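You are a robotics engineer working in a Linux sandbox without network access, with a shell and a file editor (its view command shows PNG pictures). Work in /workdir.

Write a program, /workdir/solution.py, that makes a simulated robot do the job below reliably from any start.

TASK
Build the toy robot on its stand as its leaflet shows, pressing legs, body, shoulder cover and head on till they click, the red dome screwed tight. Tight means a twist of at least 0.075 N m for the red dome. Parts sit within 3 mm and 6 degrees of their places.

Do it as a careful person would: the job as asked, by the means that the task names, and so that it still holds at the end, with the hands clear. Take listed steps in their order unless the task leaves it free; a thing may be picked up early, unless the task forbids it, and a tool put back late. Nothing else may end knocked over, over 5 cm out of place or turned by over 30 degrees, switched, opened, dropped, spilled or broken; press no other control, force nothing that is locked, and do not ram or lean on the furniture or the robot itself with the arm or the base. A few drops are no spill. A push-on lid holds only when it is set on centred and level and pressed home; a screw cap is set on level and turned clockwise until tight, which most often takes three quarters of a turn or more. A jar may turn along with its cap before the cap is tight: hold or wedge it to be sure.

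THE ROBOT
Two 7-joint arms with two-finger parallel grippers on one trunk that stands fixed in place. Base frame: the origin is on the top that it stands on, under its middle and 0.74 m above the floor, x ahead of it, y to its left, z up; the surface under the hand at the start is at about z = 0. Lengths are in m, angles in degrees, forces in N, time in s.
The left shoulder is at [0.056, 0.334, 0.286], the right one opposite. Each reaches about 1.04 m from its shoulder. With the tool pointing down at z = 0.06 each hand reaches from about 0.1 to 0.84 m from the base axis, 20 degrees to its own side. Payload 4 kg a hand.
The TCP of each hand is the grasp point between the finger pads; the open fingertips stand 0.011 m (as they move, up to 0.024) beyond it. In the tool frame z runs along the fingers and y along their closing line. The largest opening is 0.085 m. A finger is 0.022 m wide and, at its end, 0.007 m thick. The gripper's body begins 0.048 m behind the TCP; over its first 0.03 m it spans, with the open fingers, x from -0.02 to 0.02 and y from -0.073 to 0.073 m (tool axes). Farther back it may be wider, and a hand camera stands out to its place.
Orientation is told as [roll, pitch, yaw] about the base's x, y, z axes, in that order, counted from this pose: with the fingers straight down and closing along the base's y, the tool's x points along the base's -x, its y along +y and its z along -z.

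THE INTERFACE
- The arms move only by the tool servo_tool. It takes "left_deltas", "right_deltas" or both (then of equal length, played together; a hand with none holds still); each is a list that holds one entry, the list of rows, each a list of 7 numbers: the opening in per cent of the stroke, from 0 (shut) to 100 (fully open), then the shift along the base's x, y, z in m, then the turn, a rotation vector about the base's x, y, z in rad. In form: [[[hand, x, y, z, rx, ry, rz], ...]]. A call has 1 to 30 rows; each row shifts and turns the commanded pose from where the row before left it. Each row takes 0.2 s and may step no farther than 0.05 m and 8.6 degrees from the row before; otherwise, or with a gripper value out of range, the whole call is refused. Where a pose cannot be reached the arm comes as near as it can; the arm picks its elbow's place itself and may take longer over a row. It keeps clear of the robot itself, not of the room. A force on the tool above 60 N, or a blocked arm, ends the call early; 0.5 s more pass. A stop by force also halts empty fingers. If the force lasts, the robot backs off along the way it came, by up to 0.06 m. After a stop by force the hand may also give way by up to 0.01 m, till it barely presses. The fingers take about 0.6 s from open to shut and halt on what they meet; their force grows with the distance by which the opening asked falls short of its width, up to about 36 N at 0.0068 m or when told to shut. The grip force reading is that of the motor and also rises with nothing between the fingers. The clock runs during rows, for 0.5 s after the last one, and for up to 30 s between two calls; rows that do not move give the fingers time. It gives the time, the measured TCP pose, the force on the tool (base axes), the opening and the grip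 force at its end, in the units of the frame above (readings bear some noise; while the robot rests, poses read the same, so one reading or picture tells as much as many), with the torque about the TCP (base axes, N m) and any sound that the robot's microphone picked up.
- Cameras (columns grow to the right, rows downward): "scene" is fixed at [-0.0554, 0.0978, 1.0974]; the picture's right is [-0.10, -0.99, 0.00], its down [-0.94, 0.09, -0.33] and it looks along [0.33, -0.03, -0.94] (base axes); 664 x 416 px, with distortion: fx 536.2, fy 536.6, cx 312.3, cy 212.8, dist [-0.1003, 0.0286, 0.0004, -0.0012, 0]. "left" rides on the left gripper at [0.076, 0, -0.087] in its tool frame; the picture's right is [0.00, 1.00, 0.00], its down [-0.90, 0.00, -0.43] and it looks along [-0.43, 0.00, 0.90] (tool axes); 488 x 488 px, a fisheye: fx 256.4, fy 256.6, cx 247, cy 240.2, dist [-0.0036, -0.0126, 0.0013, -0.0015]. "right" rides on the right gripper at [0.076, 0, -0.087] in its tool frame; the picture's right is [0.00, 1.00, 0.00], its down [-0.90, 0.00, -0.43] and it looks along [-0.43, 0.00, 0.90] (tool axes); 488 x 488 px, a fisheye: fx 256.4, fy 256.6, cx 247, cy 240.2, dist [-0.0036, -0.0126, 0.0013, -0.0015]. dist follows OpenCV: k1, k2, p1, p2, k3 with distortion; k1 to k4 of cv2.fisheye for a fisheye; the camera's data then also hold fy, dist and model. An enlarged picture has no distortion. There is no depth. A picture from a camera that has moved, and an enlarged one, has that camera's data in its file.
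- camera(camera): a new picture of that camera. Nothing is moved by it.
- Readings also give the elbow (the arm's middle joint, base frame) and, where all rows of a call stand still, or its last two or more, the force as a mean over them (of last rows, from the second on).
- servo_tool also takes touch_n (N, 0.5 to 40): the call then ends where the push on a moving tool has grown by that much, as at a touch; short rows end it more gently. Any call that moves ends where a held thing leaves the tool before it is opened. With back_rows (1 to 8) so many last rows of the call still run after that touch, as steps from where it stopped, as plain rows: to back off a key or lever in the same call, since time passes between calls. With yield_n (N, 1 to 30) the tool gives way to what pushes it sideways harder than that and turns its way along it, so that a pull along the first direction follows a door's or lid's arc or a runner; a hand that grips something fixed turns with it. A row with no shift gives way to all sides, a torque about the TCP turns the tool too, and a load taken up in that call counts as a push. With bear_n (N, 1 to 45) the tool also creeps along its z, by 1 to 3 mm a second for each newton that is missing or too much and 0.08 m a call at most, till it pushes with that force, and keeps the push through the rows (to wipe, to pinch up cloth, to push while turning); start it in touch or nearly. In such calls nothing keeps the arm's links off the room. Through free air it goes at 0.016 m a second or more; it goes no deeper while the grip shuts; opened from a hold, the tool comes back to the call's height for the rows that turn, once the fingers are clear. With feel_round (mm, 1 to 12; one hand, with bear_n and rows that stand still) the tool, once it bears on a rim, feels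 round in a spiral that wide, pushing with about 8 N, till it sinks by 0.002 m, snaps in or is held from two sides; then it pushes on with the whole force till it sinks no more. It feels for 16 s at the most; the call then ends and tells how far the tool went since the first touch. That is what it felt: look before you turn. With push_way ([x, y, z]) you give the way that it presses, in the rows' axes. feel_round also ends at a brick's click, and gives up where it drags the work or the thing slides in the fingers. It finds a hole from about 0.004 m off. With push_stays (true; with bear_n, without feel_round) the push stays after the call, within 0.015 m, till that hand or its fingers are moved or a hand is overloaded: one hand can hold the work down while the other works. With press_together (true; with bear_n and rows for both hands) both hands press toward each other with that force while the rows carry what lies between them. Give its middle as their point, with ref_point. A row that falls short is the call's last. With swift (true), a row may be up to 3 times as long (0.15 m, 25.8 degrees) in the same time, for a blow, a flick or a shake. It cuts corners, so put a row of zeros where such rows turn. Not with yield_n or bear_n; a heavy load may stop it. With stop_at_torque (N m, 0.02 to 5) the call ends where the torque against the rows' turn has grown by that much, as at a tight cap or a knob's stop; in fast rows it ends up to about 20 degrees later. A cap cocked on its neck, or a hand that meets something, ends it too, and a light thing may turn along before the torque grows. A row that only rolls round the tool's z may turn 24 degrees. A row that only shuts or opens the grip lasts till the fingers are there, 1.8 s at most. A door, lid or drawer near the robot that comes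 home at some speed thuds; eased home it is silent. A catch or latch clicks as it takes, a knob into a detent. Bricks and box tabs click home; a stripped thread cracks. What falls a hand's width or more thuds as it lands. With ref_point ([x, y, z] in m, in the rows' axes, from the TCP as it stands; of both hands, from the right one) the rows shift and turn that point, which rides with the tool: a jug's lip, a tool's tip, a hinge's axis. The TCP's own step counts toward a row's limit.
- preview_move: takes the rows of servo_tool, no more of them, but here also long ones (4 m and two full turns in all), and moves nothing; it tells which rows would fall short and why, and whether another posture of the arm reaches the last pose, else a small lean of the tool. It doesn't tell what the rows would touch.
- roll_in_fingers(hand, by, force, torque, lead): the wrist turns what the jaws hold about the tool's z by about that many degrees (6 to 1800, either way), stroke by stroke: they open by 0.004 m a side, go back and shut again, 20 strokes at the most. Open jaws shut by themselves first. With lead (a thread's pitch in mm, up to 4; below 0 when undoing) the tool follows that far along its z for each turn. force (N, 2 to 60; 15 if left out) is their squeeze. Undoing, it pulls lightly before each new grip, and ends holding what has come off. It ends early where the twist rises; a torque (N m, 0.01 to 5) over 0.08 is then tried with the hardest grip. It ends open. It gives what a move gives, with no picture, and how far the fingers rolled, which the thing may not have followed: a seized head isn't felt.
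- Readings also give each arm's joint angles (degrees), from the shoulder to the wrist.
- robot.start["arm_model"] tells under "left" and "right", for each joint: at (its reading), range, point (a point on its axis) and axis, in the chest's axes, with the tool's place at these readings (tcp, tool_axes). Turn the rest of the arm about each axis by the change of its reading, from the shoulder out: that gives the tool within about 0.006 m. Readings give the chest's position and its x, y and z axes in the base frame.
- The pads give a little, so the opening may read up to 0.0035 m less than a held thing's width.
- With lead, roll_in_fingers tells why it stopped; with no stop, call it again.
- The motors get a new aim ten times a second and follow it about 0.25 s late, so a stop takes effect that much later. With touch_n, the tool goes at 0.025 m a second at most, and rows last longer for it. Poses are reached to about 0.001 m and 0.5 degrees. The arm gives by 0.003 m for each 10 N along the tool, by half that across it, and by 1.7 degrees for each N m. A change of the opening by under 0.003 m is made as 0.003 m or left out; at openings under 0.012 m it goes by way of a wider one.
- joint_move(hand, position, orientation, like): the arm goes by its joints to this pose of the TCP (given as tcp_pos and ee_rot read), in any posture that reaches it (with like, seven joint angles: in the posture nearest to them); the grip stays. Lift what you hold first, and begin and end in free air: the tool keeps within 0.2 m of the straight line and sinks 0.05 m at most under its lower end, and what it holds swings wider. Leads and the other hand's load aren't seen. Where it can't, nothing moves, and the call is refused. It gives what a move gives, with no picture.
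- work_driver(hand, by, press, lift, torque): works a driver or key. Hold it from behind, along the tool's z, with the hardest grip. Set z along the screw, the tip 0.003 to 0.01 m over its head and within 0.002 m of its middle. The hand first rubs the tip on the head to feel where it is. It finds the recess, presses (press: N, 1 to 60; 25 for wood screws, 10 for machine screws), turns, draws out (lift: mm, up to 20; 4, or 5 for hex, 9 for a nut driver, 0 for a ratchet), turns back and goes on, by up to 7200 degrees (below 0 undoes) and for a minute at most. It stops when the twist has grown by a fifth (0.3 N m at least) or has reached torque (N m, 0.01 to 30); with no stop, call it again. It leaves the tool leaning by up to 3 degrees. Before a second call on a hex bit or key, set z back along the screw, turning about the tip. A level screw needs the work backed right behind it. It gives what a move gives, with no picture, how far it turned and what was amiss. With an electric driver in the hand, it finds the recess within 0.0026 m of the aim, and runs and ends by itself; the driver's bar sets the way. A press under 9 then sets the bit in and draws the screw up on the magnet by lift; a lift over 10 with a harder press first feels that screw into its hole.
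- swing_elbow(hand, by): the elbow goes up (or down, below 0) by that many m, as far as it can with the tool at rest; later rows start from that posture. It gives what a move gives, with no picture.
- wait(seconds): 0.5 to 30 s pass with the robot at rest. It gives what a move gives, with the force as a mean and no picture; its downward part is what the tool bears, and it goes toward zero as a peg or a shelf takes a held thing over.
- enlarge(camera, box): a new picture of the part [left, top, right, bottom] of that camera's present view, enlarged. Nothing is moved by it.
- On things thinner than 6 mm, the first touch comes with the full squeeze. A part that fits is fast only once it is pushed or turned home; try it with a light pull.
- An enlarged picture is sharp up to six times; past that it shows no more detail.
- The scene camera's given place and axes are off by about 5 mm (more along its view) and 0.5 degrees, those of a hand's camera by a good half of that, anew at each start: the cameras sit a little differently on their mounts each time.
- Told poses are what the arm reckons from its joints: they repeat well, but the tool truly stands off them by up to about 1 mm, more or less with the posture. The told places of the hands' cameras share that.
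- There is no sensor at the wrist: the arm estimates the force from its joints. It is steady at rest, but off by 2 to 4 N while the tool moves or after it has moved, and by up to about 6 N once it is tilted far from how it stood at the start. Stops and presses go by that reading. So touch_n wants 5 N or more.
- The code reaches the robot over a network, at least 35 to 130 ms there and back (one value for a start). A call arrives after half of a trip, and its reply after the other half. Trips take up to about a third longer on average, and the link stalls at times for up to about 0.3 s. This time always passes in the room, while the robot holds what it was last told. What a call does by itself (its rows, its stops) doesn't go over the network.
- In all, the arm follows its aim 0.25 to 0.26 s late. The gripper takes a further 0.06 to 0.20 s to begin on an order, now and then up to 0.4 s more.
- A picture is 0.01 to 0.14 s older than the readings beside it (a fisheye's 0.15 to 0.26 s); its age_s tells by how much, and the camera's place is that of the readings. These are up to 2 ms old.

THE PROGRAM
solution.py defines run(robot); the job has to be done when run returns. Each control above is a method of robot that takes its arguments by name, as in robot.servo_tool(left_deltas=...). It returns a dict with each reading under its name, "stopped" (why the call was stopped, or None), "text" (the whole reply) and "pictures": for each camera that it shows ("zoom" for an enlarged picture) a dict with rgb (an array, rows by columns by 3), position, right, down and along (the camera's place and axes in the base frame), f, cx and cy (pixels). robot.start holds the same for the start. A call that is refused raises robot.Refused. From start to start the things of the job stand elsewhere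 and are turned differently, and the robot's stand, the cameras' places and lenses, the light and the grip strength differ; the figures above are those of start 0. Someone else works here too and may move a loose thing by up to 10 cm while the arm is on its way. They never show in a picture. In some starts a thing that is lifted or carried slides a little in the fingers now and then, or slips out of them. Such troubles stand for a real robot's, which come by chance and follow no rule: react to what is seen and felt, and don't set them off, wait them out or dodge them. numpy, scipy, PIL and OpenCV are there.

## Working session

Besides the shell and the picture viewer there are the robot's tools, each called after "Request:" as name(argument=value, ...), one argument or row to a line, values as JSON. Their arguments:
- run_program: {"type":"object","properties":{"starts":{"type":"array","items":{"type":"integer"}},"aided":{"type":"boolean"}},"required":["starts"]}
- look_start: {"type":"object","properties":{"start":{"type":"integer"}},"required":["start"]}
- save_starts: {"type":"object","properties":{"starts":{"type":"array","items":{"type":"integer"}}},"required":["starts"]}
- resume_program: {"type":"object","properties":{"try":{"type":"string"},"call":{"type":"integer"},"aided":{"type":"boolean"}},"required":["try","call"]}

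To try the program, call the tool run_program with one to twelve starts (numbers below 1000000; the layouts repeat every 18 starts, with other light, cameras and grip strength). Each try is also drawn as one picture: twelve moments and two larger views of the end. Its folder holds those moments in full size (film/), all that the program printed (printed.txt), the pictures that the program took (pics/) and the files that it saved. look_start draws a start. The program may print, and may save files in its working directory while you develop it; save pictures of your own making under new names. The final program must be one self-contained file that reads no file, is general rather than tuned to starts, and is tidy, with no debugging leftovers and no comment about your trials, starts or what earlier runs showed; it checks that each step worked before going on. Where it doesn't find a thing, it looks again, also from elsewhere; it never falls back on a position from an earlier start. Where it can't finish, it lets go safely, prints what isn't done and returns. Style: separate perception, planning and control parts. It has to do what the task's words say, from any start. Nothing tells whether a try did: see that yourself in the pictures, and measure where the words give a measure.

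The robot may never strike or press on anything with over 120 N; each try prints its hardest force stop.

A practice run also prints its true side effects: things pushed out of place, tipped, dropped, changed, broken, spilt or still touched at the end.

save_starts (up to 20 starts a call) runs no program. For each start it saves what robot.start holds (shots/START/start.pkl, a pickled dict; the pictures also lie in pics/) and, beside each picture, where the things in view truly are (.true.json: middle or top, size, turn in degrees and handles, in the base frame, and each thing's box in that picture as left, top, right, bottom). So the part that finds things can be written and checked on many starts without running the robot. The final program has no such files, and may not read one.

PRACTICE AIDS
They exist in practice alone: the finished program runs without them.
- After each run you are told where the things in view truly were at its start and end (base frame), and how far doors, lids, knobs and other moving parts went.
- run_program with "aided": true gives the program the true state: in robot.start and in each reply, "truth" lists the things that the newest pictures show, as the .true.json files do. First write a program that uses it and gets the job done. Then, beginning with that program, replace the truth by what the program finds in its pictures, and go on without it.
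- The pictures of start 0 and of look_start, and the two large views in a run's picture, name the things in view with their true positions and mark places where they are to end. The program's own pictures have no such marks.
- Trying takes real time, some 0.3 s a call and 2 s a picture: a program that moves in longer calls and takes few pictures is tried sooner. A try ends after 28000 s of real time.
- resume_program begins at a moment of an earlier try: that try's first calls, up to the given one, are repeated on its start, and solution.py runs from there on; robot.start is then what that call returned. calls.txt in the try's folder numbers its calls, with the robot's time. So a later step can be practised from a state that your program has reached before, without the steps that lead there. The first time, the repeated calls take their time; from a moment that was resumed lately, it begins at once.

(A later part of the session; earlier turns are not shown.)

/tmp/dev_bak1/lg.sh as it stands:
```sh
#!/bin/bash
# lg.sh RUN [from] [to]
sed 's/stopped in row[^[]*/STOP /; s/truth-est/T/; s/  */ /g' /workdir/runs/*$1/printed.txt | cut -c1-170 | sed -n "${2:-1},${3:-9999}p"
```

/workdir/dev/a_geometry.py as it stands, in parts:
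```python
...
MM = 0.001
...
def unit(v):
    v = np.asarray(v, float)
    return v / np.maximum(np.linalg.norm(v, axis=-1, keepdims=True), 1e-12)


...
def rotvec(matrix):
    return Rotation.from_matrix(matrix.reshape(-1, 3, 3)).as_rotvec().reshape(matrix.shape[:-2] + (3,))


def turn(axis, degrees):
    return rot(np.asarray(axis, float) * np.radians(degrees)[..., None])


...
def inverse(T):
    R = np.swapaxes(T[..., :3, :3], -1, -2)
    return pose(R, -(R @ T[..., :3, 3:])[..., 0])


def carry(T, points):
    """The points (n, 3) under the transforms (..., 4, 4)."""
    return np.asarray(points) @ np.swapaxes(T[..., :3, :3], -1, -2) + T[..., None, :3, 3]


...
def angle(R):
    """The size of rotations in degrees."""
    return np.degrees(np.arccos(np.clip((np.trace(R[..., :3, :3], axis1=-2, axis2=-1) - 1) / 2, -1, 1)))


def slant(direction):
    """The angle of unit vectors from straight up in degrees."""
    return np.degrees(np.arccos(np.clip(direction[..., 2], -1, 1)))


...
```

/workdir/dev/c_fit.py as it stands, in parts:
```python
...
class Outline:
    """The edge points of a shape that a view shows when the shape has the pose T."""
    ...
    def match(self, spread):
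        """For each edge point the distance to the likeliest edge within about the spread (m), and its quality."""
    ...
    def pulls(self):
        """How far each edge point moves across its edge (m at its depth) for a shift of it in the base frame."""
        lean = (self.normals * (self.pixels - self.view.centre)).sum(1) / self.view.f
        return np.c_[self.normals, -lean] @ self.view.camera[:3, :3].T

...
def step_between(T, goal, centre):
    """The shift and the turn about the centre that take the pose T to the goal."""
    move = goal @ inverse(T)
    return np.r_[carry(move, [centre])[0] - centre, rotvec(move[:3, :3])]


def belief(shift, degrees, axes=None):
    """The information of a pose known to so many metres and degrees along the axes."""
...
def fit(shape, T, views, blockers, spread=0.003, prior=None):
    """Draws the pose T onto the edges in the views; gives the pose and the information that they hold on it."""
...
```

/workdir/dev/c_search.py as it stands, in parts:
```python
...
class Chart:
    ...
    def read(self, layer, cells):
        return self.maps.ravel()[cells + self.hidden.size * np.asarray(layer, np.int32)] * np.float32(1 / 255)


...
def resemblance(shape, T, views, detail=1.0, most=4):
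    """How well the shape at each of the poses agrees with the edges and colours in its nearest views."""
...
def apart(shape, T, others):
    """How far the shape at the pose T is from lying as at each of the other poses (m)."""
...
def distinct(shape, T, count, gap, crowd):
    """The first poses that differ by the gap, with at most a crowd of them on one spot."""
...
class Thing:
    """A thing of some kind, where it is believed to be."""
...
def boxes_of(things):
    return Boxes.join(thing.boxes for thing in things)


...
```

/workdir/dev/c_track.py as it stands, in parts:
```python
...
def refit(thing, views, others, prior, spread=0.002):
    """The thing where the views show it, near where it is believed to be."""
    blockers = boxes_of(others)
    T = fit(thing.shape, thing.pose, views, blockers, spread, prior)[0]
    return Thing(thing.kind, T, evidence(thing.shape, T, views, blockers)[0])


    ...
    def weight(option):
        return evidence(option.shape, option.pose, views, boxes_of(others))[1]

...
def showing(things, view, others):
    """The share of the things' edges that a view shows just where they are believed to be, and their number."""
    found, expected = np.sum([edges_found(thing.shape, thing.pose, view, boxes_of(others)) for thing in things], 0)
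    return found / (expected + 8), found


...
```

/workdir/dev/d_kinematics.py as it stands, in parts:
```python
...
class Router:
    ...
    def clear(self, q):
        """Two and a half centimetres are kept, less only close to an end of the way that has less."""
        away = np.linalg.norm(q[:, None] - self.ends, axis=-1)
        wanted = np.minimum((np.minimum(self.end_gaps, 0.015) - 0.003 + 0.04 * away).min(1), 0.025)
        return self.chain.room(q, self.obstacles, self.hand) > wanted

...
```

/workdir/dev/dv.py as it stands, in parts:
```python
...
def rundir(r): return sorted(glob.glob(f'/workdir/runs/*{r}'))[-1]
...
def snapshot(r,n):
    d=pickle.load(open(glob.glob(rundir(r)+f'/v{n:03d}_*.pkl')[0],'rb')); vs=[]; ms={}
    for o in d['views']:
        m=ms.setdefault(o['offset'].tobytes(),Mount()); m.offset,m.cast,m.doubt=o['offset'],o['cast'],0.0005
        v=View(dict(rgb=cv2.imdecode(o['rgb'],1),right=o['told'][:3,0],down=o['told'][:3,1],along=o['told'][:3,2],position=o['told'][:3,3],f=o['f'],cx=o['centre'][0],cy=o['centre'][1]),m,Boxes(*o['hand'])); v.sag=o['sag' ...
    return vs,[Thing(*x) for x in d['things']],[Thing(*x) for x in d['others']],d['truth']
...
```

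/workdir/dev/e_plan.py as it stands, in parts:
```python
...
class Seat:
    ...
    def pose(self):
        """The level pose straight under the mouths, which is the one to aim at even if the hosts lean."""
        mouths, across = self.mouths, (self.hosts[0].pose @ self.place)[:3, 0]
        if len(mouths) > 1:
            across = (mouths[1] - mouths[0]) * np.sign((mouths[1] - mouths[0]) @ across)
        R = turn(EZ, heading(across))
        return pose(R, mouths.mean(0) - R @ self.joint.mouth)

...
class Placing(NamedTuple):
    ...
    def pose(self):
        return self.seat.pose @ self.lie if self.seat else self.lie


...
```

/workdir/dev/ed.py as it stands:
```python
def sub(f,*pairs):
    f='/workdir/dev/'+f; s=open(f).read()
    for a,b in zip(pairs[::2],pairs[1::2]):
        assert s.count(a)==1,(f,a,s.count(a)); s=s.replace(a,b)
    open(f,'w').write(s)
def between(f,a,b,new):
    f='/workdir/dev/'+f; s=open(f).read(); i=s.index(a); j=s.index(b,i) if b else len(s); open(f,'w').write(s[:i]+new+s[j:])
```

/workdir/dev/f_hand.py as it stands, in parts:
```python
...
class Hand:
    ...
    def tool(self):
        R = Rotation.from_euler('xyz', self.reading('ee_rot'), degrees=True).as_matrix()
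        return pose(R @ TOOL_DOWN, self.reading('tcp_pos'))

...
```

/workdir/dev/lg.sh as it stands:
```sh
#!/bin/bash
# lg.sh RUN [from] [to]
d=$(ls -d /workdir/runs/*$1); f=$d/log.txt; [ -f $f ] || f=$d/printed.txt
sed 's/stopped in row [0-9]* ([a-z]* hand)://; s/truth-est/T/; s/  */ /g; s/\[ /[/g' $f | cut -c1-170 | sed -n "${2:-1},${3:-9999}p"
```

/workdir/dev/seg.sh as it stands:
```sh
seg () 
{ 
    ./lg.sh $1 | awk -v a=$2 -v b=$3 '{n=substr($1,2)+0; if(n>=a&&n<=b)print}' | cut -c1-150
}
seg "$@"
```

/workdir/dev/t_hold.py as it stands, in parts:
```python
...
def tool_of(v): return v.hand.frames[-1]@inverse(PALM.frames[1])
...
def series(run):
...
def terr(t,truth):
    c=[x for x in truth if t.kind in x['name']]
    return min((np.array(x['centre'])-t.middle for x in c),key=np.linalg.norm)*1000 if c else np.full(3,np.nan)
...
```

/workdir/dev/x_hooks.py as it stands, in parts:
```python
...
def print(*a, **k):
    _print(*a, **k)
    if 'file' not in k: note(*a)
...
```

View /workdir/pics/m.png

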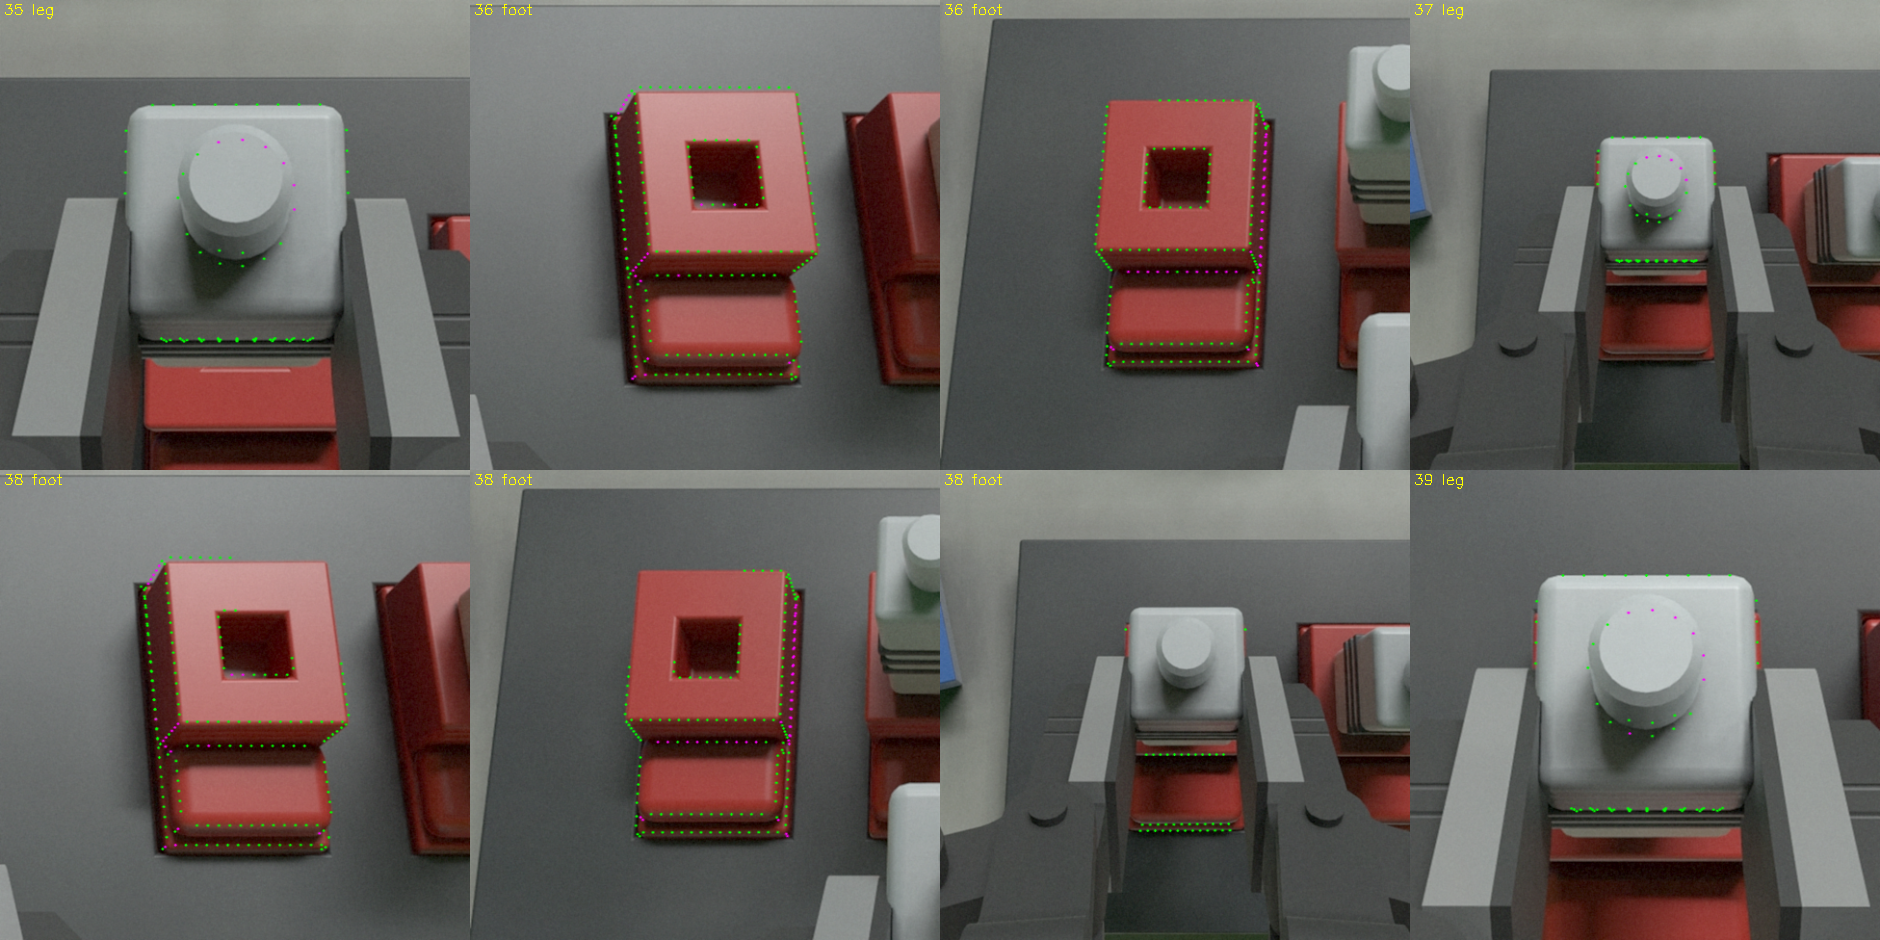

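```bash
cd /workdir/dev; cat t_hold.py; sed -n 141,155p b_shapes.py
```

```text
exec(open('/workdir/dev/dv.py').read().split("if __na"+"me__")[0])
def tool_of(v): return v.hand.frames[-1]@inverse(PALM.frames[1])
def edges(t,v,others):
    o=Outline(t.shape,t.pose,v,boxes_of(others)); return ((o.match(0.0005)[1]@o.weight) if len(o)>3 else 0),o.weight.sum()
def series(run):
    cur=[]
    for f in sorted(glob.glob(run+'/v*_*.pkl')):
        n,tag=int(f.split('/')[-1][1:4]),f.split('_')[-1][:-4]
        if tag=='take':
            if cur: yield cur
            cur=[]
        if tag=='hold': cur.append(n)
    if cur: yield cur
def terr(t,truth):
    c=[x for x in truth if t.kind in x['name']]
    return min((np.array(x['centre'])-t.middle for x in c),key=np.linalg.norm)*1000 if c else np.full(3,np.nan)
if __name__=='__main__':
  for run in sys.argv[1:]:
    for ns in series(rundir(run)):
        hold=None; out=[]; flag=False
        for n in ns:
            (v,),(t,),others,truth=snapshot(run,n); tool=tool_of(v)
            if hold is None: hold=inverse(t.pose)@tool; e0=terr(t,truth)@tool[:3,:3]
            t=Thing(t.kind,tool@inverse(hold)); axes=tool[:3,:3]
            prior,sight=belief(0.001,(0.7,2.0,0.7),axes),unit(t.middle-v.eye); prior[:3,:3]+=np.outer(sight,sight)/(0.05*MM)**2
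            f=refit(t,[v],others,prior); a,b=edges(f,v,others); e=terr(t,truth)@axes-e0
            moved=np.linalg.norm(e[[0,2]])>2.2; d=apart(t.shape,f.pose,t.pose)*1000
            out.append(f'{n}:{a/(b+8):.2f}/{b:.0f}'+(f'd{d:.1f}' if d>2 else '')+(f' TRUE{e.round(0)}' if moved else '')); flag|=moved or a/(b+8)<.45 or d>2.5
        if flag: print(run[-6:],t.kind,*out[:7])
    def silhouette(self, eye):
        """The edge points that an eye sees: their numbers, their places, and the way out where they lie on a rim."""
        e = self.edges
        sight = unit(eye - e['place'])
        first, second = (e['first'] * sight).sum(1), (e['second'] * sight).sum(1)
        printed, rim = e['owner'] < 0, first * second < 0
        keep = np.where(printed, first > 0.2, rim | (e['crease'] & (first > 0.08) & (second > 0.08)))
        out = np.where(rim[:, None], np.abs(second)[:, None] * e['first'] + np.abs(first)[:, None] * e['second'],
                       e['first'] + e['second'])
        out = np.where(printed[:, None], e['first'], unit(out))
        places = e['place'] + e['radius'][:, None] * out
        index = np.nonzero(keep)[0]
        index = index[~self.hides(places[index] + 0.4 * MM * out[index], e['owner'][index], eye)]
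        return index, places[index], (out * (rim & ~printed)[:, None])[index]
```

```bash
cd /workdir/dev; cat > t_hold3.py <<'E'
exec(open('/workdir/dev/t_hold.py').read().split("if __na"+"me__")[0])
class Imprint:
    def __init__(self, thing, view, blockers):
        outline = Outline(thing.shape, thing.pose, view, blockers)
        miss, quality = outline.match(0.0007)
        across, keep = unit(outline.pulls()) @ thing.pose[:3, :3], quality > 0.25
        self.edges, self.middle = thing.shape.edges, thing.shape.middle
        self.seen = [v[keep] for v in (outline.index, outline.local + miss[:, None] * across, outline.outward[:, None] * across)]
    def silhouette(self, eye): return self.seen
    def recurring(self, T, view, blockers):
        o = Outline(self, T, view, blockers)
        return (o.match(0.00015)[1] > 0.12) @ o.weight / (o.weight.sum() + 1) if len(o) > 3 else 0.0
def tiltof(t,truth):
    c=[x for x in truth if t.kind in x['name']]
    return min(c,key=lambda x:np.linalg.norm(np.array(x['centre'])-t.middle))['tilt']-slant(t.pose[:3,2]) if c else np.nan
if __name__=='__main__':
  allsame=[]
  for run in sys.argv[1:]:
    for ns in series(rundir(run)):
        hold=None; out=[]; flag=False
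        for n in ns[:6]:
            (v,),(t,),others,truth=snapshot(run,n); tool=tool_of(v); B=boxes_of(others)
            if hold is None:
                hold=inverse(t.pose)@tool; e0=terr(t,truth)@tool[:3,:3]; im=Imprint(t,v,B); out.append(f'[{len(im.seen[0])} {im.recurring(t.pose,v,B):.2f}]'); continue
            t=Thing(t.kind,tool@inverse(hold)); axes=tool[:3,:3]
            prior,sight=belief(0.001,(0.7,2.0,0.7),axes),unit(t.middle-v.eye); prior[:3,:3]+=np.outer(sight,sight)/(0.05*MM)**2
            T=fit(im,t.pose,[v],B,0.002,prior)[0]; a,b=im.recurring(t.pose,v,B),im.recurring(T,v,B); e=terr(t,truth)@axes-e0
            moved=np.linalg.norm(e[[0,2]])>2.2; d=apart(t.shape,T,t.pose)*1000; allsame.append(a)
            out.append(f'{n}:{a:.2f}>{b:.2f} d{d:.1f} t{tiltof(t,truth):.0f}'+(f' TRUE{e.round(0)}' if moved else '')+' |'); flag|=moved or a<.7
        if flag: print(run[-6:],t.kind,*out[:5],flush=True)
  print(len(allsame),np.percentile(allsame,[5,10,25,50,75]))
E
(python3 t_hold3.py 031_start35 031_start32 031_start3 > /tmp/a.txt &  python3 t_hold3.py 031_start26 031_start29 031_start30 > /tmp/b.txt; wait); cat /tmp/a.txt /tmp/b.txt | cut -c1-210
```

```text
tart35 foot [158 0.99] 6:0.74>0.93 d1.4 t1 | 8:0.60>0.80 d1.3 t1 |
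tart35 foot [172 0.99] 14:0.76>0.90 d0.5 t1 | 16:0.63>0.74 d0.9 t1 |
tart35 leg [164 0.98] 22:0.38>0.83 d1.4 t0 | 23:0.33>0.82 d1.5 t-0 |
tart35 leg [90 0.94] 35:0.74>0.96 d2.7 t2 | 37:0.54>0.88 d2.5 t2 | 39:0.62>0.96 d2.8 t2 | 40:0.53>0.97 d2.8 t2 |
tart35 leg [99 0.99] 84:0.29>0.91 d1.5 t-0 | 86:0.24>0.92 d1.3 t-0 |
tart35 body [225 0.99] 102:0.47>0.82 d0.7 t-0 | 103:0.31>0.85 d0.9 t0 |
tart35 body [209 0.99] 107:0.20>0.96 d1.1 t-0 | 109:0.11>0.91 d1.5 t-0 |
tart35 battery [70 0.98] 115:0.39>0.97 d1.3 t1 | 117:0.45>0.93 d1.3 t1 |
tart35 battery [76 0.97] 123:0.49>0.91 d1.0 t-0 | 125:0.60>0.89 d0.9 t-0 |
tart35 panel [85 0.99] 131:0.99>0.99 d0.7 t-0 | 132:0.55>0.99 d0.7 t0 |
tart35 panel [115 0.98] 136:0.48>0.97 d0.9 t-0 | 138:0.47>0.96 d1.1 t0 | 140:0.40>0.94 d1.2 t0 |
tart35 arm [160 0.99] 153:0.33>0.92 d3.7 t4 | 154:0.47>0.90 d4.1 t4 |
tart35 arm [193 0.99] 158:0.29>0.88 d1.2 t-0 | 160:0.33>0.79 d1.3 t-0 |
tart35 arm [139 0.99] 165:0.26>0.49 d3.7 t5 TRUE[ 0. -0.  6.] | 166:0.19>0.46 d4.9 t-4 TRUE[ 1. -2.  6.] | 167:0.20>0.46 d4.7 t-5 TRUE[ 1. -2.  5.] |
tart35 arm [126 0.98] 173:0.52>0.84 d4.4 t5 | 174:0.46>0.87 d4.5 t5 |
tart35 arm [199 0.99] 178:0.57>0.84 d4.9 t4 TRUE[-2.  1.  2.] | 180:0.67>0.86 d4.9 t-3 TRUE[-2.  1.  3.] |
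tart35 arm [159 0.99] 186:0.53>0.80 d1.0 t-0 | 187:0.51>0.78 d1.0 t-0 |
tart35 arm [192 0.99] 191:0.25>0.84 d1.2 t-0 | 193:0.58>0.89 d1.4 t-0 |
tart35 arm [57 0.98] 198:0.53>0.89 d3.8 t2 | 200:0.83>0.83 d0.4 t-0 |
tart35 arm [141 0.98] 206:0.31>0.86 d4.9 t3 | 207:0.29>0.84 d5.1 t3 | 208:0.30>0.85 d4.8 t2 | 209:0.28>0.83 d5.1 t2 |
tart35 arm [194 0.99] 213:0.69>0.88 d0.8 t-0 | 215:0.66>0.85 d1.1 t-0 |
tart35 arm [58 0.98] 220:0.48>0.79 d3.4 t3 | 222:0.54>0.67 d0.7 t1 | 223:0.67>0.86 d1.2 t-3 | 224:0.63>0.86 d1.2 t-3 |
tart35 arm [189 0.99] 246:0.38>0.86 d1.0 t-0 | 248:0.41>0.82 d1.0 t-0 | 250:0.33>0.80 d1.0 t-0 | 251:0.40>0.83 d1.0 t-0 |
tart35 arm [26 0.96] 255:0.37>0.93 d2.0 t7 TRUE[-3. -1. -3.] | 257:0.48>0.89 d1.7 t1 TRUE[-4. -1. -3.] | 258:0.56>0.89 d1.9 t1 TRUE[-4. -1. -3.] |
tart32 foot [173 0.99] 6:0.40>0.92 d1.4 t-0 | 8:0.19>0.91 d1.9 t-0 |
tart32 foot [171 0.97] 14:0.64>0.84 d0.9 t1 | 16:0.76>0.93 d0.9 t-1 |
tart32 leg [119 0.98] 22:0.61>0.91 d0.5 t-0 | 24:0.78>0.91 d0.5 t1 |
tart32 leg [95 0.99] 30:0.61>0.83 d2.1 t1 | 32:0.59>0.95 d0.7 t-1 |
tart32 battery [73 0.98] 56:0.46>0.94 d0.7 t-0 | 58:0.60>0.91 d0.5 t-0 |
tart32 battery [76 0.98] 64:0.53>0.97 d0.7 t-0 | 66:0.88>0.93 d0.5 t-0 |
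tart32 panel [85 0.99] 72:0.68>0.99 d0.5 t-0 | 73:0.34>0.99 d0.8 t-0 |
tart32 panel [88 0.99] 77:0.40>0.90 d1.6 t-0 | 79:0.63>0.94 d0.8 t0 | 81:0.38>0.92 d0.8 t-0 | 82:0.38>0.92 d0.9 t-0 |
start3 foot [173 0.99] 14:0.50>0.96 d0.8 t-0 | 16:0.63>0.90 d0.8 t-1 |
start3 leg [119 0.99] 22:0.68>0.92 d0.8 t-0 | 23:0.40>0.91 d0.8 t0 |
start3 leg [98 0.99] 35:0.30>0.92 d2.0 t1 TRUE[1. 0. 3.] | 37:0.27>0.96 d1.9 t1 TRUE[ 1. -0.  2.] |
start3 hip [152 0.99] 43:0.57>0.93 d0.9 t-0 | 46:0.70>0.95 d0.9 t-0 |
start3 body [164 0.99] 53:0.35>0.99 d3.3 t-0 TRUE[-3. -1.  2.] | 55:0.30>0.98 d3.4 t-0 TRUE[-3. -1.  2.] | 57:0.39>0.99 d3.5 t-1 TRUE[-3. -2.  1.] |
start3 battery [79 0.98] 62:0.93>0.96 d0.2 t-0 | 64:0.88>0.97 d0.4 t1 | 65:0.56>0.98 d0.6 t1 |
111 [0.24 0.29 0.38 0.54 0.71]
tart26 foot [135 0.99] 6:0.51>0.89 d0.6 t1 | 8:0.39>0.95 d0.8 t1 |
tart26 leg [98 0.98] 27:0.34>0.54 d5.7 t3 TRUE[1. 0. 3.] | 29:0.31>0.56 d5.3 t-3 TRUE[1. 0. 3.] |
tart26 leg [97 0.99] 35:0.51>0.86 d0.7 t-0 | 37:0.56>0.92 d0.9 t1 |
tart26 hip [156 0.99] 43:0.30>0.96 d1.3 t-0 | 46:0.37>0.97 d1.2 t-0 |
tart26 body [157 0.99] 53:0.24>0.97 d4.8 t4 TRUE[ 1. -0.  3.] | 55:0.17>0.50 d2.0 t1 TRUE[4. 0. 4.] | 56:0.16>0.50 d1.9 t9 TRUE[4. 0. 4.] | 57:0.07>0.45 d2.2 t9 TRUE[3. 0. 4.] |
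tart26 body [66 0.98] 61:0.87>0.92 d0.5 t-0 | 63:0.72>0.75 d0.4 t4 TRUE[1. 0. 3.] |
tart26 battery [72 0.98] 69:0.36>0.89 d1.5 t-0 | 71:0.41>0.91 d1.2 t-1 |
tart26 battery [70 0.97] 77:0.48>0.93 d0.7 t1 | 79:0.18>0.89 d1.6 t-1 |
tart26 panel [114 0.99] 85:0.45>0.90 d2.0 t2 TRUE[0. 0. 3.] | 87:0.51>0.95 d3.3 t-2 TRUE[-0. -0.  2.] |
tart26 cover [132 0.99] 93:0.47>0.96 d1.3 t-0 | 95:0.49>0.98 d1.0 t-0 |
tart26 arm [171 0.99] 102:0.44>0.90 d1.3 t-0 | 103:0.48>0.93 d1.3 t-0 |
tart26 arm [192 0.99] 107:0.28>0.81 d1.6 t1 | 109:0.44>0.81 d1.3 t-0 |
tart26 arm [34 0.97] 114:0.41>0.89 d1.1 t1 | 116:0.67>0.90 d0.8 t1 | 119:0.66>0.92 d1.1 t1 | 122:0.65>0.92 d1.1 t1 |
tart26 arm [79 0.99] 139:0.40>0.97 d1.0 t1 | 141:0.84>0.96 d1.0 t1 | 143:0.56>0.98 d1.0 t1 | 144:0.62>0.96 d1.2 t-1 |
tart26 arm [199 0.99] 158:0.49>0.84 d0.9 t-1 | 159:0.49>0.91 d1.1 t-1 |
tart26 arm [187 0.99] 163:0.37>0.82 d0.9 t-0 | 165:0.35>0.86 d0.9 t-1 |
tart26 arm [35 0.97] 176:0.56>0.92 d0.9 t3 | 178:0.67>0.90 d1.6 t3 |
tart26 head [69 0.97] 192:0.58>0.66 d1.7 tnan | 194:0.57>0.76 d1.1 tnan |
tart26 dome [47 0.98] 205:0.63>0.93 d0.8 tnan | 207:0.55>0.85 d1.1 tnan |
tart26 antenna [57 0.98] 214:0.29>0.93 d0.8 t1 | 216:0.60>0.93 d0.7 t0 |
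tart26 antenna [58 0.98] 222:0.18>0.89 d1.9 t1 | 224:0.31>0.86 d1.7 t1 |
tart29 foot [154 0.99] 6:0.45>0.79 d0.8 t1 | 8:0.45>0.89 d1.0 t0 |
tart29 foot [177 0.99] 14:0.81>0.91 d0.4 t1 | 16:0.47>0.93 d0.6 t0 | 18:0.76>0.93 d0.5 t-1 |
tart29 leg [127 0.99] 23:0.53>0.85 d0.8 t1 | 25:0.86>0.71 d0.4 t-1 | 27:0.46>0.79 d0.9 t-0 |
tart29 leg [153 0.99] 32:0.19>0.86 d1.3 t-0 | 34:0.22>0.95 d1.5 t-0 |
tart29 hip [155 0.99] 40:0.61>0.95 d1.1 t-0 | 43:0.51>0.97 d1.1 t-0 |
tart29 body [142 0.99] 50:0.26>0.46 d6.5 t1 TRUE[-3.  1.  2.] | 51:0.22>0.41 d5.0 t-1 TRUE[-2.  0.  3.] | 52:0.31>0.54 d5.1 t-0 TRUE[-3.  0.  3.] |
tart29 body [279 1.00] 56:0.90>0.93 d0.3 t-0 | 58:0.70>0.86 d0.4 t-0 | 60:0.07>0.92 d1.6 t-0 | 61:0.07>0.89 d1.6 t-0 |
tart29 body [182 0.99] 67:0.18>0.93 d1.6 t-0 | 69:0.19>0.91 d1.6 t-0 |
tart29 battery [72 0.98] 75:0.54>0.95 d0.7 t1 | 77:0.38>0.94 d0.7 t1 |
tart29 battery [64 0.98] 83:0.43>0.93 d1.1 t1 | 84:0.42>0.95 d1.4 t0 |
tart29 battery [69 0.98] 88:0.40>0.95 d1.3 t2 | 90:0.36>0.98 d1.3 t2 |
tart29 panel [107 0.99] 98:0.18>0.60 d5.6 t15 TRUE[-8.  0.  8.] | 99:0.02>0.56 d4.8 t-16 TRUE[-8.  1.  8.] | 100:0.04>0.81 d7.0 t-15 TRUE[-8.  1.  8.] |
tart29 panel [113 0.99] 104:0.51>0.93 d1.7 t2 | 106:0.64>0.96 d2.6 t-0 |
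tart29 cover [112 0.99] 112:0.11>0.68 d4.7 t-0 TRUE[ 3. -0.  5.] |
tart29 cover [151 0.98] 117:0.46>0.96 d1.3 t-0 | 119:0.60>0.94 d1.2 t-0 |
tart29 arm [157 0.99] 125:0.70>0.81 d1.0 t-0 | 126:0.81>0.91 d0.5 t-0 |
tart29 arm [104 0.98] 130:0.41>0.87 d1.0 t-0 | 132:0.83>0.88 d0.7 t0 |
tart29 arm [186 0.99] 137:0.49>0.84 d0.8 t-0 | 139:0.47>0.90 d1.0 t-0 | 141:0.50>0.88 d0.8 t-0 |
tart29 arm [197 0.99] 151:0.57>0.80 d4.0 t3 | 153:0.57>0.80 d3.7 t-3 | 155:0.57>0.73 d4.2 t-3 | 156:0.54>0.77 d4.2 t-4 |
tart29 arm [156 0.98] 162:0.59>0.84 d0.9 t-0 | 164:0.62>0.77 d1.1 t0 | 166:0.58>0.84 d1.0 t-0 |
tart29 collar [95 0.99] 171:0.48>0.99 d0.9 t-180 | 173:0.69>0.95 d0.8 t-180 |
tart29 head [120 0.97] 179:0.37>0.80 d1.3 tnan | 181:0.58>0.84 d1.1 tnan |
tart29 dome [48 0.98] 187:0.32>0.80 d2.2 tnan |
tart29 dome [49 0.98] 191:0.44>0.94 d0.9 tnan | 193:0.47>0.87 d0.8 tnan |
tart29 antenna [56 0.96] 200:0.32>0.85 d0.8 t1 | 202:0.51>0.90 d0.8 t0 | 204:0.73>0.88 d0.7 t0 |
tart29 antenna [55 0.98] 209:0.19>0.93 d1.1 t1 | 211:0.25>0.90 d1.0 t0 |
tart30 foot [152 0.99] 6:0.54>0.94 d1.7 t1 | 8:0.47>0.91 d1.5 t1 | 10:0.34>0.94 d1.5 t1 |
tart30 foot [179 0.99] 15:0.36>0.74 d1.4 t2 | 17:0.45>0.85 d2.1 t1 |
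tart30 leg [136 0.99] 23:0.41>0.91 d1.3 t0 | 24:0.39>0.93 d1.2 t0 |
tart30 leg [97 0.98] 28:0.33>0.97 d1.8 t1 | 30:0.36>0.55 d4.0 t1 |
tart30 leg [132 0.99] 36:0.56>0.94 d1.6 t1 | 38:0.58>0.93 d1.6 t0 | 40:0.48>0.92 d1.7 t0 |
tart30 hip [164 0.99] 45:0.42>0.95 d1.1 t-0 | 48:0.43>0.95 d1.5 t-0 |
tart30 body [75 0.99] 55:0.45>0.59 d3.3 t1 TRUE[-2. -2.  7.] | 56:0.10>0.59 d3.9 t0 TRUE[-3. -1.  7.] | 57:0.13>0.59 d3.8 t0 TRUE[-3. -1.  7.] |
tart30 body [304 1.00] 67:0.54>0.66 d1.4 t0 | 68:0.62>0.73 d1.1 t0 |
tart30 body [286 1.00] 72:0.16>0.35 d3.7 t4 TRUE[ 0. -1.  3.] | 73:0.26>0.32 d2.3 t-3 TRUE[ 0. -1.  2.] | 74:0.15>0.37 d3.5 t-4 TRUE[ 1. -1.  3.] |
tart30 body [227 0.99] 78:0.25>0.94 d1.1 t-0 | 80:0.36>0.96 d0.7 t-0 |
tart30 battery [73 0.98] 94:0.33>0.95 d1.2 t-0 | 96:0.35>0.85 d1.5 t-0 |
tart30 panel [114 0.99] 102:0.22>0.99 d1.8 t-0 | 104:0.43>0.96 d1.6 t-0 |
tart30 cover [159 0.99] 110:0.41>0.74 d1.2 t-0 | 112:0.55>0.71 d0.7 t-0 | 114:0.47>0.76 d0.9 t-0 | 115:0.37>0.74 d1.0 t-0 |
tart30 arm [125 0.98] 131:0.51>0.86 d1.7 t-0 | 132:0.66>0.94 d1.6 t0 |
tart30 arm [163 0.99] 143:0.63>0.91 d0.9 t-0 | 146:0.67>0.96 d1.4 t-0 |
tart30 arm [201 0.99] 152:0.58>0.85 d0.8 t-0 | 153:0.49>0.85 d0.9 t-0 |
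tart30 arm [183 0.99] 157:0.57>0.76 d0.5 t1 | 159:0.56>0.83 d0.7 t1 |
tart30 arm [36 0.97] 164:0.49>0.88 d2.0 t2 | 166:0.62>0.84 d2.0 t1 |
tart30 collar [93 0.99] 179:0.25>0.98 d1.1 t-180 | 181:0.25>0.99 d1.1 t-180 |
tart30 head [148 0.99] 187:0.16>0.89 d1.7 tnan | 189:0.33>0.92 d1.2 tnan | 191:0.16>0.93 d1.4 tnan |
tart30 dome [55 0.98] 201:0.29>0.95 d1.7 tnan | 203:0.46>0.93 d1.9 tnan |
tart30 antenna [55 0.98] 210:0.26>0.95 d0.7 t2 | 212:0.34>0.93 d0.6 t1 | 214:0.46>0.91 d0.8 t2 |
tart30 antenna [92 0.95] 227:0.17>0.93 d1.6 t3 | 229:0.20>0.85 d1.5 t3 |
183 [0.16 0.18 0.34 0.47 0.59]
```

```bash
cd /workdir/dev; cat > t_hold4.py <<'E'
exec(open('/workdir/dev/t_hold3.py').read().split("if __na"+"me__")[0])
def prior_of(t,tool,v,deg):
    prior,sight=belief(0.001,(min(deg,0.5),deg,min(deg,0.5)),tool[:3,:3]),unit(t.middle-v.eye); prior[:3,:3]+=np.outer(sight,sight)/(0.05*MM)**2
    return prior
def tl(t,T,truth):
    x=tiltof(Thing(t.kind,T),truth); return abs((x+90)%180-90)
if __name__=='__main__':
  rows=[]
  for run in sys.argv[1:]:
    for ns in series(rundir(run)):
        hold=None; out=[]; flag=False
        for n in ns[:3]:
            (v,),(t,),others,truth=snapshot(run,n); tool=tool_of(v); B=boxes_of(others)
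            if hold is None:
                t0=snapshot(run,n-1)[1][0]; t=refit(t0,[v],others,prior_of(t0,tool,v,0.03),0.0012)
                hold=inverse(t.pose)@tool; e0=terr(t,truth)@tool[:3,:3]; im=Imprint(t,v,B); out.append(f'[{len(im.seen[0])} {showing([t],v,others)[0]:.2f}]'); continue
            t=Thing(t.kind,tool@inverse(hold)); axes=tool[:3,:3]
            T1=fit(im,t.pose,[v],B,0.001,prior_of(t,tool,v,0.03))[0]; T2=fit(im,T1,[v],B,0.002,prior_of(t,tool,v,2.0))[0]
            a,b=im.recurring(T1,v,B),im.recurring(T2,v,B); e=terr(t,truth)@axes-e0
            r=np.degrees(rotvec(T2[:3,:3]@t.pose[:3,:3].T))@axes[:,1]
            moved=np.linalg.norm(e[[0,2]])>2.9; t1,t2=tl(t,T1,truth),tl(t,T2,truth)
            out.append(f'{n}:{a:.2f}>{b:.2f} r{r:.1f} t{t1:.0f}>{t2:.0f}'+(f' TRUE{e.round(0)}' if moved else '')+' |'); flag|=moved or a<.75 or abs(r)>1.3 or t1>1.9
            rows.append((a,b,r,t1,t2,moved))
        if flag: print(run[-6:],t.kind,*out[:5],flush=True)
  print(len(rows),np.percentile(np.array(rows)[:,:2],[5,10,25,50,75],axis=0).T)
E
(python3 t_hold4.py 031_start35 031_start32 031_start3 031_start29 > /tmp/a.txt &  python3 t_hold4.py 031_start26  031_start30 > /tmp/b.txt; wait); cat /tmp/a.txt /tmp/b.txt | cut -c1-210
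```

```text
tart35 foot [171 0.69] 14:0.91>0.89 r0.7 t0>1 | 16:0.72>0.73 r0.6 t0>0 |
tart35 leg [165 0.60] 22:0.81>0.84 r1.5 t0>1 | 23:0.79>0.82 r1.4 t0>0 |
tart35 leg [91 0.72] 35:0.75>0.94 r0.3 t0>0 | 37:0.55>0.57 r3.7 t0>3 |
tart35 arm [160 0.61] 153:0.64>0.92 r-4.0 t4>0 | 154:0.50>0.89 r-4.4 t4>0 |
tart35 arm [145 0.65] 165:0.46>0.53 r-1.5 t4>3 TRUE[ 0. -0.  6.] | 166:0.43>0.46 r-2.1 t5>7 TRUE[ 1. -2.  6.] |
tart35 arm [134 0.68] 173:0.75>0.85 r4.3 t6>1 | 174:0.81>0.88 r4.4 t5>1 |
tart35 arm [200 0.68] 178:0.56>0.84 r-5.0 t4>1 | 180:0.74>0.86 r-5.1 t3>0 TRUE[-2.  1.  3.] |
tart35 arm [59 0.52] 198:0.59>0.89 r2.5 t1>2 | 200:0.89>0.87 r0.7 t1>0 |
tart35 arm [140 0.58] 206:0.58>0.83 r4.1 t3>1 | 207:0.51>0.84 r4.3 t3>1 |
tart35 arm [58 0.56] 220:0.61>0.75 r0.7 t2>2 | 222:0.70>0.70 r0.0 t1>1 |
tart35 arm [23 0.52] 255:0.96>0.96 r-0.1 t7>7 TRUE[-3. -1. -3.] | 257:0.87>0.87 r-0.1 t1>1 TRUE[-4. -1. -3.] |
tart32 leg [102 0.71] 30:0.89>0.89 r4.1 t0>4 | 32:0.92>0.94 r0.8 t1>0 |
start3 body [164 0.74] 53:0.39>0.97 r-2.8 t0>1 TRUE[-3. -1.  2.] | 55:0.45>0.98 r-2.9 t0>1 TRUE[-3. -1.  2.] |
tart29 body [142 0.67] 50:0.32>0.43 r-3.1 t0>0 TRUE[-3.  1.  2.] | 51:0.31>0.44 r-3.9 t0>0 TRUE[-2.  0.  3.] |
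tart29 panel [106 0.78] 98:0.49>0.55 r-10.1 t14>6 TRUE[-8.  0.  8.] | 99:0.52>0.64 r-10.5 t17>6 TRUE[-8.  1.  8.] |
tart29 cover [111 0.70] 112:0.17>0.67 r1.6 t0>2 TRUE[ 3. -0.  5.] |
tart29 arm [179 0.58] 137:0.68>0.77 r0.2 t2>1 | 139:0.71>0.76 r0.2 t2>1 |
tart29 arm [195 0.64] 151:0.62>0.80 r-4.0 t2>1 | 153:0.65>0.81 r-3.7 t3>0 |
tart29 dome [47 0.60] 187:0.81>0.53 r3.4 tnan>nan |
146 [[0.49 0.6  0.8  0.89 0.94]
 [0.65 0.77 0.84 0.91 0.94]]
tart26 leg [98 0.71] 27:0.50>0.56 r7.3 t3>4 | 29:0.46>0.58 r6.4 t3>3 TRUE[1. 0. 3.] |
tart26 body [157 0.74] 53:0.38>0.52 r-1.4 t4>3 TRUE[ 1. -0.  3.] | 55:0.31>0.53 r3.6 t1>4 TRUE[4. 0. 4.] |
tart26 body [67 0.73] 61:0.90>0.92 r0.1 t0>0 | 63:0.82>0.75 r0.3 t4>4 |
tart26 panel [114 0.79] 85:0.73>0.87 r-1.8 t0>2 | 87:0.59>0.93 r0.3 t0>0 |
tart26 arm [37 0.50] 176:0.87>0.87 r0.3 t1>1 | 178:0.77>0.88 r1.8 t1>3 |
tart26 head [77 0.62] 192:0.74>0.73 r-0.2 tnan>nan | 194:0.74>0.74 r-0.6 tnan>nan |
tart30 foot [180 0.68] 15:0.69>0.70 r0.9 t1>0 | 17:0.77>0.81 r1.6 t1>1 |
tart30 leg [97 0.74] 28:0.43>0.51 r5.7 t0>5 | 30:0.46>0.54 r5.9 t0>5 |
tart30 leg [130 0.72] 36:0.56>0.92 r-0.5 t0>0 | 38:0.60>0.94 r-0.6 t0>0 |
tart30 body [75 0.77] 55:0.53>0.59 r-2.0 t1>2 TRUE[-2. -2.  7.] | 56:0.43>0.58 r-2.0 t1>2 TRUE[-3. -1.  7.] |
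tart30 body [301 0.72] 67:0.60>0.77 r-0.8 t0>0 | 68:0.72>0.83 r-0.5 t1>0 |
tart30 body [286 0.77] 72:0.29>0.31 r-2.2 t4>1 TRUE[ 0. -1.  3.] | 73:0.28>0.35 r-1.9 t3>1 |
tart30 cover [153 0.64] 110:0.74>0.72 r-0.4 t1>1 | 112:0.75>0.67 r-0.4 t1>1 |
tart30 arm [44 0.48] 164:0.56>0.89 r0.2 t0>0 | 166:0.73>0.73 r0.1 t0>0 |
tart30 antenna [90 0.60] 227:0.91>0.91 r-0.1 t2>1 | 229:0.86>0.90 r-0.2 t2>2 |
102 [[0.43 0.56 0.77 0.88 0.94]
 [0.54 0.68 0.83 0.9  0.95]]
```

```bash
cd /workdir/dev; python3 - <<'E'
exec(open('ed.py').read())
between('c_track.py', "class Watch:", None, '''class Imprint:
    """The edges of a held thing just where a first view showed them; later views are compared with that."""

    def __init__(self, thing, view, others):
        self.shape, self.edges, self.middle, self.others = thing.shape, thing.shape.edges, thing.shape.middle, others
        outline = Outline(thing.shape, thing.pose, view, boxes_of(others))
        (miss, quality), across = outline.match(0.0007), unit(outline.pulls()) @ thing.pose[:3, :3]
        self.points = [column[quality > 0.25] for column in (outline.index, outline.local + miss[:, None] * across,
                                                             outline.outward[:, None] * across)]

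    def silhouette(self, _eye):
        return self.points

    def recurring(self, T, view):
        """The share of the edges that a view shows again if the thing has the pose T."""
        outline = Outline(self, T, view, boxes_of(self.others))
        found = (outline.match(0.00015)[1] > 0.12) @ outline.weight if len(outline) > 3 else 0.0
        return found / (max(outline.weight.sum(), 0.5 * len(self.points[0])) + 1)

    def slides(self, T, tool, view):
        """The poses that suit the view best, of those that a slide and a turn between the pads would give."""
        axes, centre = tool[:3, :3], tool[:3, 3]
        shifts = np.stack(np.meshgrid(np.arange(-15, 16), 0, np.arange(-15, 16)), -1).reshape(-1, 3) * MM @ axes.T
        R = turn(axes[:, 1], np.arange(-39.0, 40, 3))[:, None]
        T = pose(R, centre + shifts - R @ centre).reshape(-1, 4, 4) @ T
        return distinct(self.shape, T[np.argsort(-resemblance(self.shape, T, [view]))[:400]], 10, 0.002, 10)

    def follow(self, T, tool, view):
        """The pose that a view shows; the farther it is from the pose T, the better it has to suit."""
        def worth(option):
            turned, moved = angle(inverse(T) @ option), apart(self.shape, T, option)
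            return self.recurring(option, view) - min(0.025 * turned, 0.08) - min(10 * moved, 0.08)

        def fitted(start, spread, degrees, deep=0.05 * MM):
            prior = held_belief(tool, carry(T, [self.middle])[0] - view.eye, degrees, deep)
            return fit(self, start, [view], boxes_of(self.others), spread, prior)[0]

        options = [T, fitted(T, 0.001, 0.03), fitted(T, 0.002, 0.03)]
        options += [fitted(max(options, key=worth), 0.002, 2.0)]
        if max(map(worth, options)) < 0.68:
            options += [fitted(start, 0.0012, 4.0, 0.003) for start in self.slides(T, tool, view)]
        note('follow', np.round([self.recurring(option, view) for option in options], 2), np.argmax(list(map(worth, options))))
        return max(options, key=worth)


def held_belief(tool, sight, degrees, deep=0.05 * MM):
    """How a held thing may have moved: it turns about the closing line only, and one view shows little of its depth."""
    prior = belief(0.001, (min(degrees, 0.5), degrees, min(degrees, 0.5)), tool[:3, :3])
    prior[:3, :3] += np.outer(unit(sight), unit(sight)) * (1 / deep ** 2 - 1 / 0.001 ** 2)
    return prior
''')
E
cat > t_hold5.py <<'E'
exec(open('/workdir/dev/t_hold.py').read().split("if __na"+"me__")[0])
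L=[]
def note(*a): L.append(a)
def tl(t,truth):
    c=[x for x in truth if t.kind in x['name']]
    return abs((min(c,key=lambda x:np.linalg.norm(np.array(x['centre'])-t.middle))['tilt']-slant(t.pose[:3,2])+90)%180-90) if c else np.nan
if __name__=='__main__':
  rows=[]; t00=time.time()
  for run in sys.argv[1:]:
    for ns in series(rundir(run)):
        hold=None; out=[]; flag=False
        for n in ns[:4]:
            (v,),(t,),others,truth=snapshot(run,n); tool=tool_of(v)
            if hold is None:
                if run>='031': t0=snapshot(run,n-1)[1][0]; t=refit(t0,[v],others,held_belief(tool,t0.middle-v.eye,0.03),0.0012)
                hold=inverse(t.pose)@tool; e0=terr(t,truth)@tool[:3,:3]; im=Imprint(t,v,others); out.append(f'[{len(im.points[0])}]'); continue
            t=Thing(t.kind,tool@inverse(hold)); axes=tool[:3,:3]; L.clear()
            f=Thing(t.kind,im.follow(t.pose,tool,v)); hold=inverse(f.pose)@tool
            e=terr(f,truth)@axes-e0; s=step_between(t.pose,f.pose,t.middle); r=np.degrees(s[3:]@axes[:,1]); d=s[:3]@axes*1000
            sc,k=L[0][1:]; bad=np.linalg.norm(e[[0,2]])>2.9 or tl(f,truth)>1.9
            out.append(f'{n}:{sc[:4].max():.2f}'+(f'>{sc[4:].max():.2f}' if len(sc)>4 else '')+f' k{k} ({d[0]:.0f},{d[2]:.0f},r{r:.0f})'+(f' BAD{e.round(0)} t{tl(f,truth):.0f}' if bad else '')+' |'); flag|=bad or k>3 or sc[k]<0.6
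            rows.append((sc[k],len(sc)>4,bad))
        if flag: print(run[-6:],t.kind,*out[:5],flush=True)
  print(len(rows),np.mean(rows,0),time.time()-t00)
E
(python3 t_hold5.py 031_start35 031_start32 031_start3 031_start29 > /tmp/a.txt &  python3 t_hold5.py 031_start26  031_start30 029_start26 030_start26 > /tmp/b.txt; wait); cat /tmp/a.txt /tmp/b.txt | cut -c1-210
```

```text
tart35 arm [145] 165:0.52>0.88 k4 (1,6,r5) | 166:0.72 k3 (-0,-0,r-0) | 167:0.80 k2 (-0,-0,r0) |
tart35 arm [134] 173:0.85 k2 (0,0,r-0) BAD[-1.  2.  1.] t6 | 174:0.88 k0 (0,-0,r0) BAD[-1.  2.  0.] t5 |
tart35 arm [200] 178:0.84 k3 (-1,-1,r-5) | 180:0.86 k2 (0,0,r-0) BAD[-1.  1.  3.] t0 |
tart35 arm [59] 198:0.89 k3 (0,0,r3) | 200:0.73 k3 (0,0,r1) BAD[ 0.  2. -0.] t3 |
tart35 arm [58] 220:0.75>0.83 k3 (0,0,r1) | 222:0.66>0.81 k2 (0,0,r-0) | 223:0.86 k0 (-0,-0,r0) BAD[-2.  2.  1.] t3 |
tart35 arm [23] 255:0.96 k1 (1,1,r-0) BAD[-5. -0. -4.] t7 | 257:0.87 k2 (-0,-0,r0) BAD[-5. -1. -3.] t1 | 258:0.87 k0 (0,0,r0) BAD[-5. -1. -4.] t1 |
tart29 body [142] 50:0.48>0.94 k7 (-3,2,r-4) | 51:0.97 k2 (0,0,r-0) | 52:0.97 k1 (-0,-0,r-0) |
tart29 panel [106] 98:0.55>0.93 k6 (-10,11,r-14) BAD[ 2.  1. -3.] t2 | 99:0.80 k3 (-0,-0,r0) BAD[ 2.  0. -2.] t3 | 100:0.82 k2 (0,0,r0) BAD[ 2.  0. -3.] t2 |
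tart29 cover [111] 112:0.57>0.97 k6 (3,4,r1) |
165 [0.89 0.04 0.07] 23.030861854553223
tart26 leg [98] 27:0.55>0.96 k12 (2,3,r2) | 29:0.93 k2 (0,0,r-0) |
tart26 body [157] 53:0.52>0.97 k9 (2,2,r5) | 55:0.94 k3 (2,2,r4) | 56:0.96 k1 (0,0,r-0) |
tart26 body [67] 61:0.90 k1 (-0,-0,r0) | 63:0.80 k1 (0,0,r0) BAD[1. 0. 3.] t4 |
tart26 panel [114] 85:0.87 k3 (2,1,r-2) | 87:0.93 k0 (0,-0,r0) BAD[-2.  0.  1.] t2 |
tart30 body [75] 55:0.61>0.99 k9 (-2,6,r-0) | 56:0.99 k2 (1,1,r0) | 57:0.99 k1 (0,0,r0) |
tart30 body [286] 72:0.32>0.93 k10 (-2,2,r-4) | 73:0.89 k3 (0,0,r0) | 74:0.91 k2 (-0,-0,r0) |
tart26 cover [132] 104:0.54>0.99 k12 (-1,4,r-1) | 106:0.99 k1 (-0,-0,r-0) |
tart26 arm [167] 126:0.84 k3 (-0,-0,r-0) | 128:0.23>0.57 k12 (-27,-4,r-37) BAD[27. -1.  4.] t37 | 130:0.55>0.57 k1 (-0,-0,r0) BAD[28. -1.  4.] t37 |
tart26 arm [177] 144:0.83 k1 (1,0,r0) BAD[-2. -1. -0.] t2 | 145:0.86 k1 (-0,-0,r0) BAD[-1. -1. -1.] t2 |
tart26 head [120] 178:0.61>0.95 k6 (0,5,r9) | 180:0.97 k3 (0,0,r-0) | 182:0.96 k1 (-0,-0,r0) |
tart26 head [71] 185:0.84 k0 (-0,0,r0) | 187:0.84 k3 (2,2,r-1) BAD[-0. -1. -0.] t2 | 188:0.87 k3 (-1,-1,r-4) BAD[ 1. -1.  2.] t3 |
143 [0.9  0.06 0.06] 20.397037029266357
```

```bash
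cd /workdir/dev; python3 dv.py 031_start35 172,173,197,198,219,220,254,255,257 5 380; cp ../pics/m.png ../pics/m2.png; python3 dv.py 029_start26 125,126,128 5 380; ./seg.sh 031_start35 2222 2275
```

```text
[2222 3216s] ===== arm cpu 263
[2229 3231s] examine arm 252 2 [-1.22 0.47 -0.83] [1.01 -0.5 0.43] share 0.64 T [1.04 0.68 0.4 ] tilt 1 yaw -89.0
[2240 3245s] take arm 253 3 [0.43 0.17 1.64] [0.48 1.1 0.17] share 0.60 T [0.62 0.51 -1.24] tilt 1 yaw -89.0 right tilt 31 w 21
[2245 3252s] gripped 0.0199 0.021 [0.02 -0.34 -0.76] [-0.12 0.31 -0.13]
[2247 3253s] hold arm 254 [0.05 0.38 0.05] [0.09 0.15 0.01] share 0.52 T [0.43 0.44 -1.22] tilt 1 yaw -89.0
[2252 3276s] placing body [212.34 80.16 72.02] drop 0 tilt 29
[2254 3277s] hold arm 255 [0.19 -0.48 0.12] [-0.23 -2.16 -0.1 ] share 0.53 T [-0.56 3.97 -0.41] tilt 8 yaw 94.0
[2256 3279s] SOUND thud
[2262 3284s] host body 256 2 [0.75 -0.07 -1.28] [-0.12 -0.51 -0.12] share 0.03 T [146.28 -90.37 -73.51] tilt 119 yaw 8.0
[2266 3290s] placing table [403. 76.22 0.21] drop 0 tilt 33
[2268 3292s] hold arm 257 [-0.25 -0.14 -0.14] [-0.08 -0.05 -0.04] share 0.48 T [-1.76 3.6 -0.95] tilt 4 yaw 120.0
[2271 3295s] hold arm 258 [-0.18 -0.21 -0.1 ] [-0.1 -0.43 -0.06] share 0.47 T [-2.24 3.72 -0.74] tilt 4 yaw 120.0
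[2273 3298s] put down [-0.13 0.14 0.18] [-1. -0.1 4.8]
[2275 3301s] Setback: the body is not where it should be
[2275 3301s] ===== arm cpu 270
```

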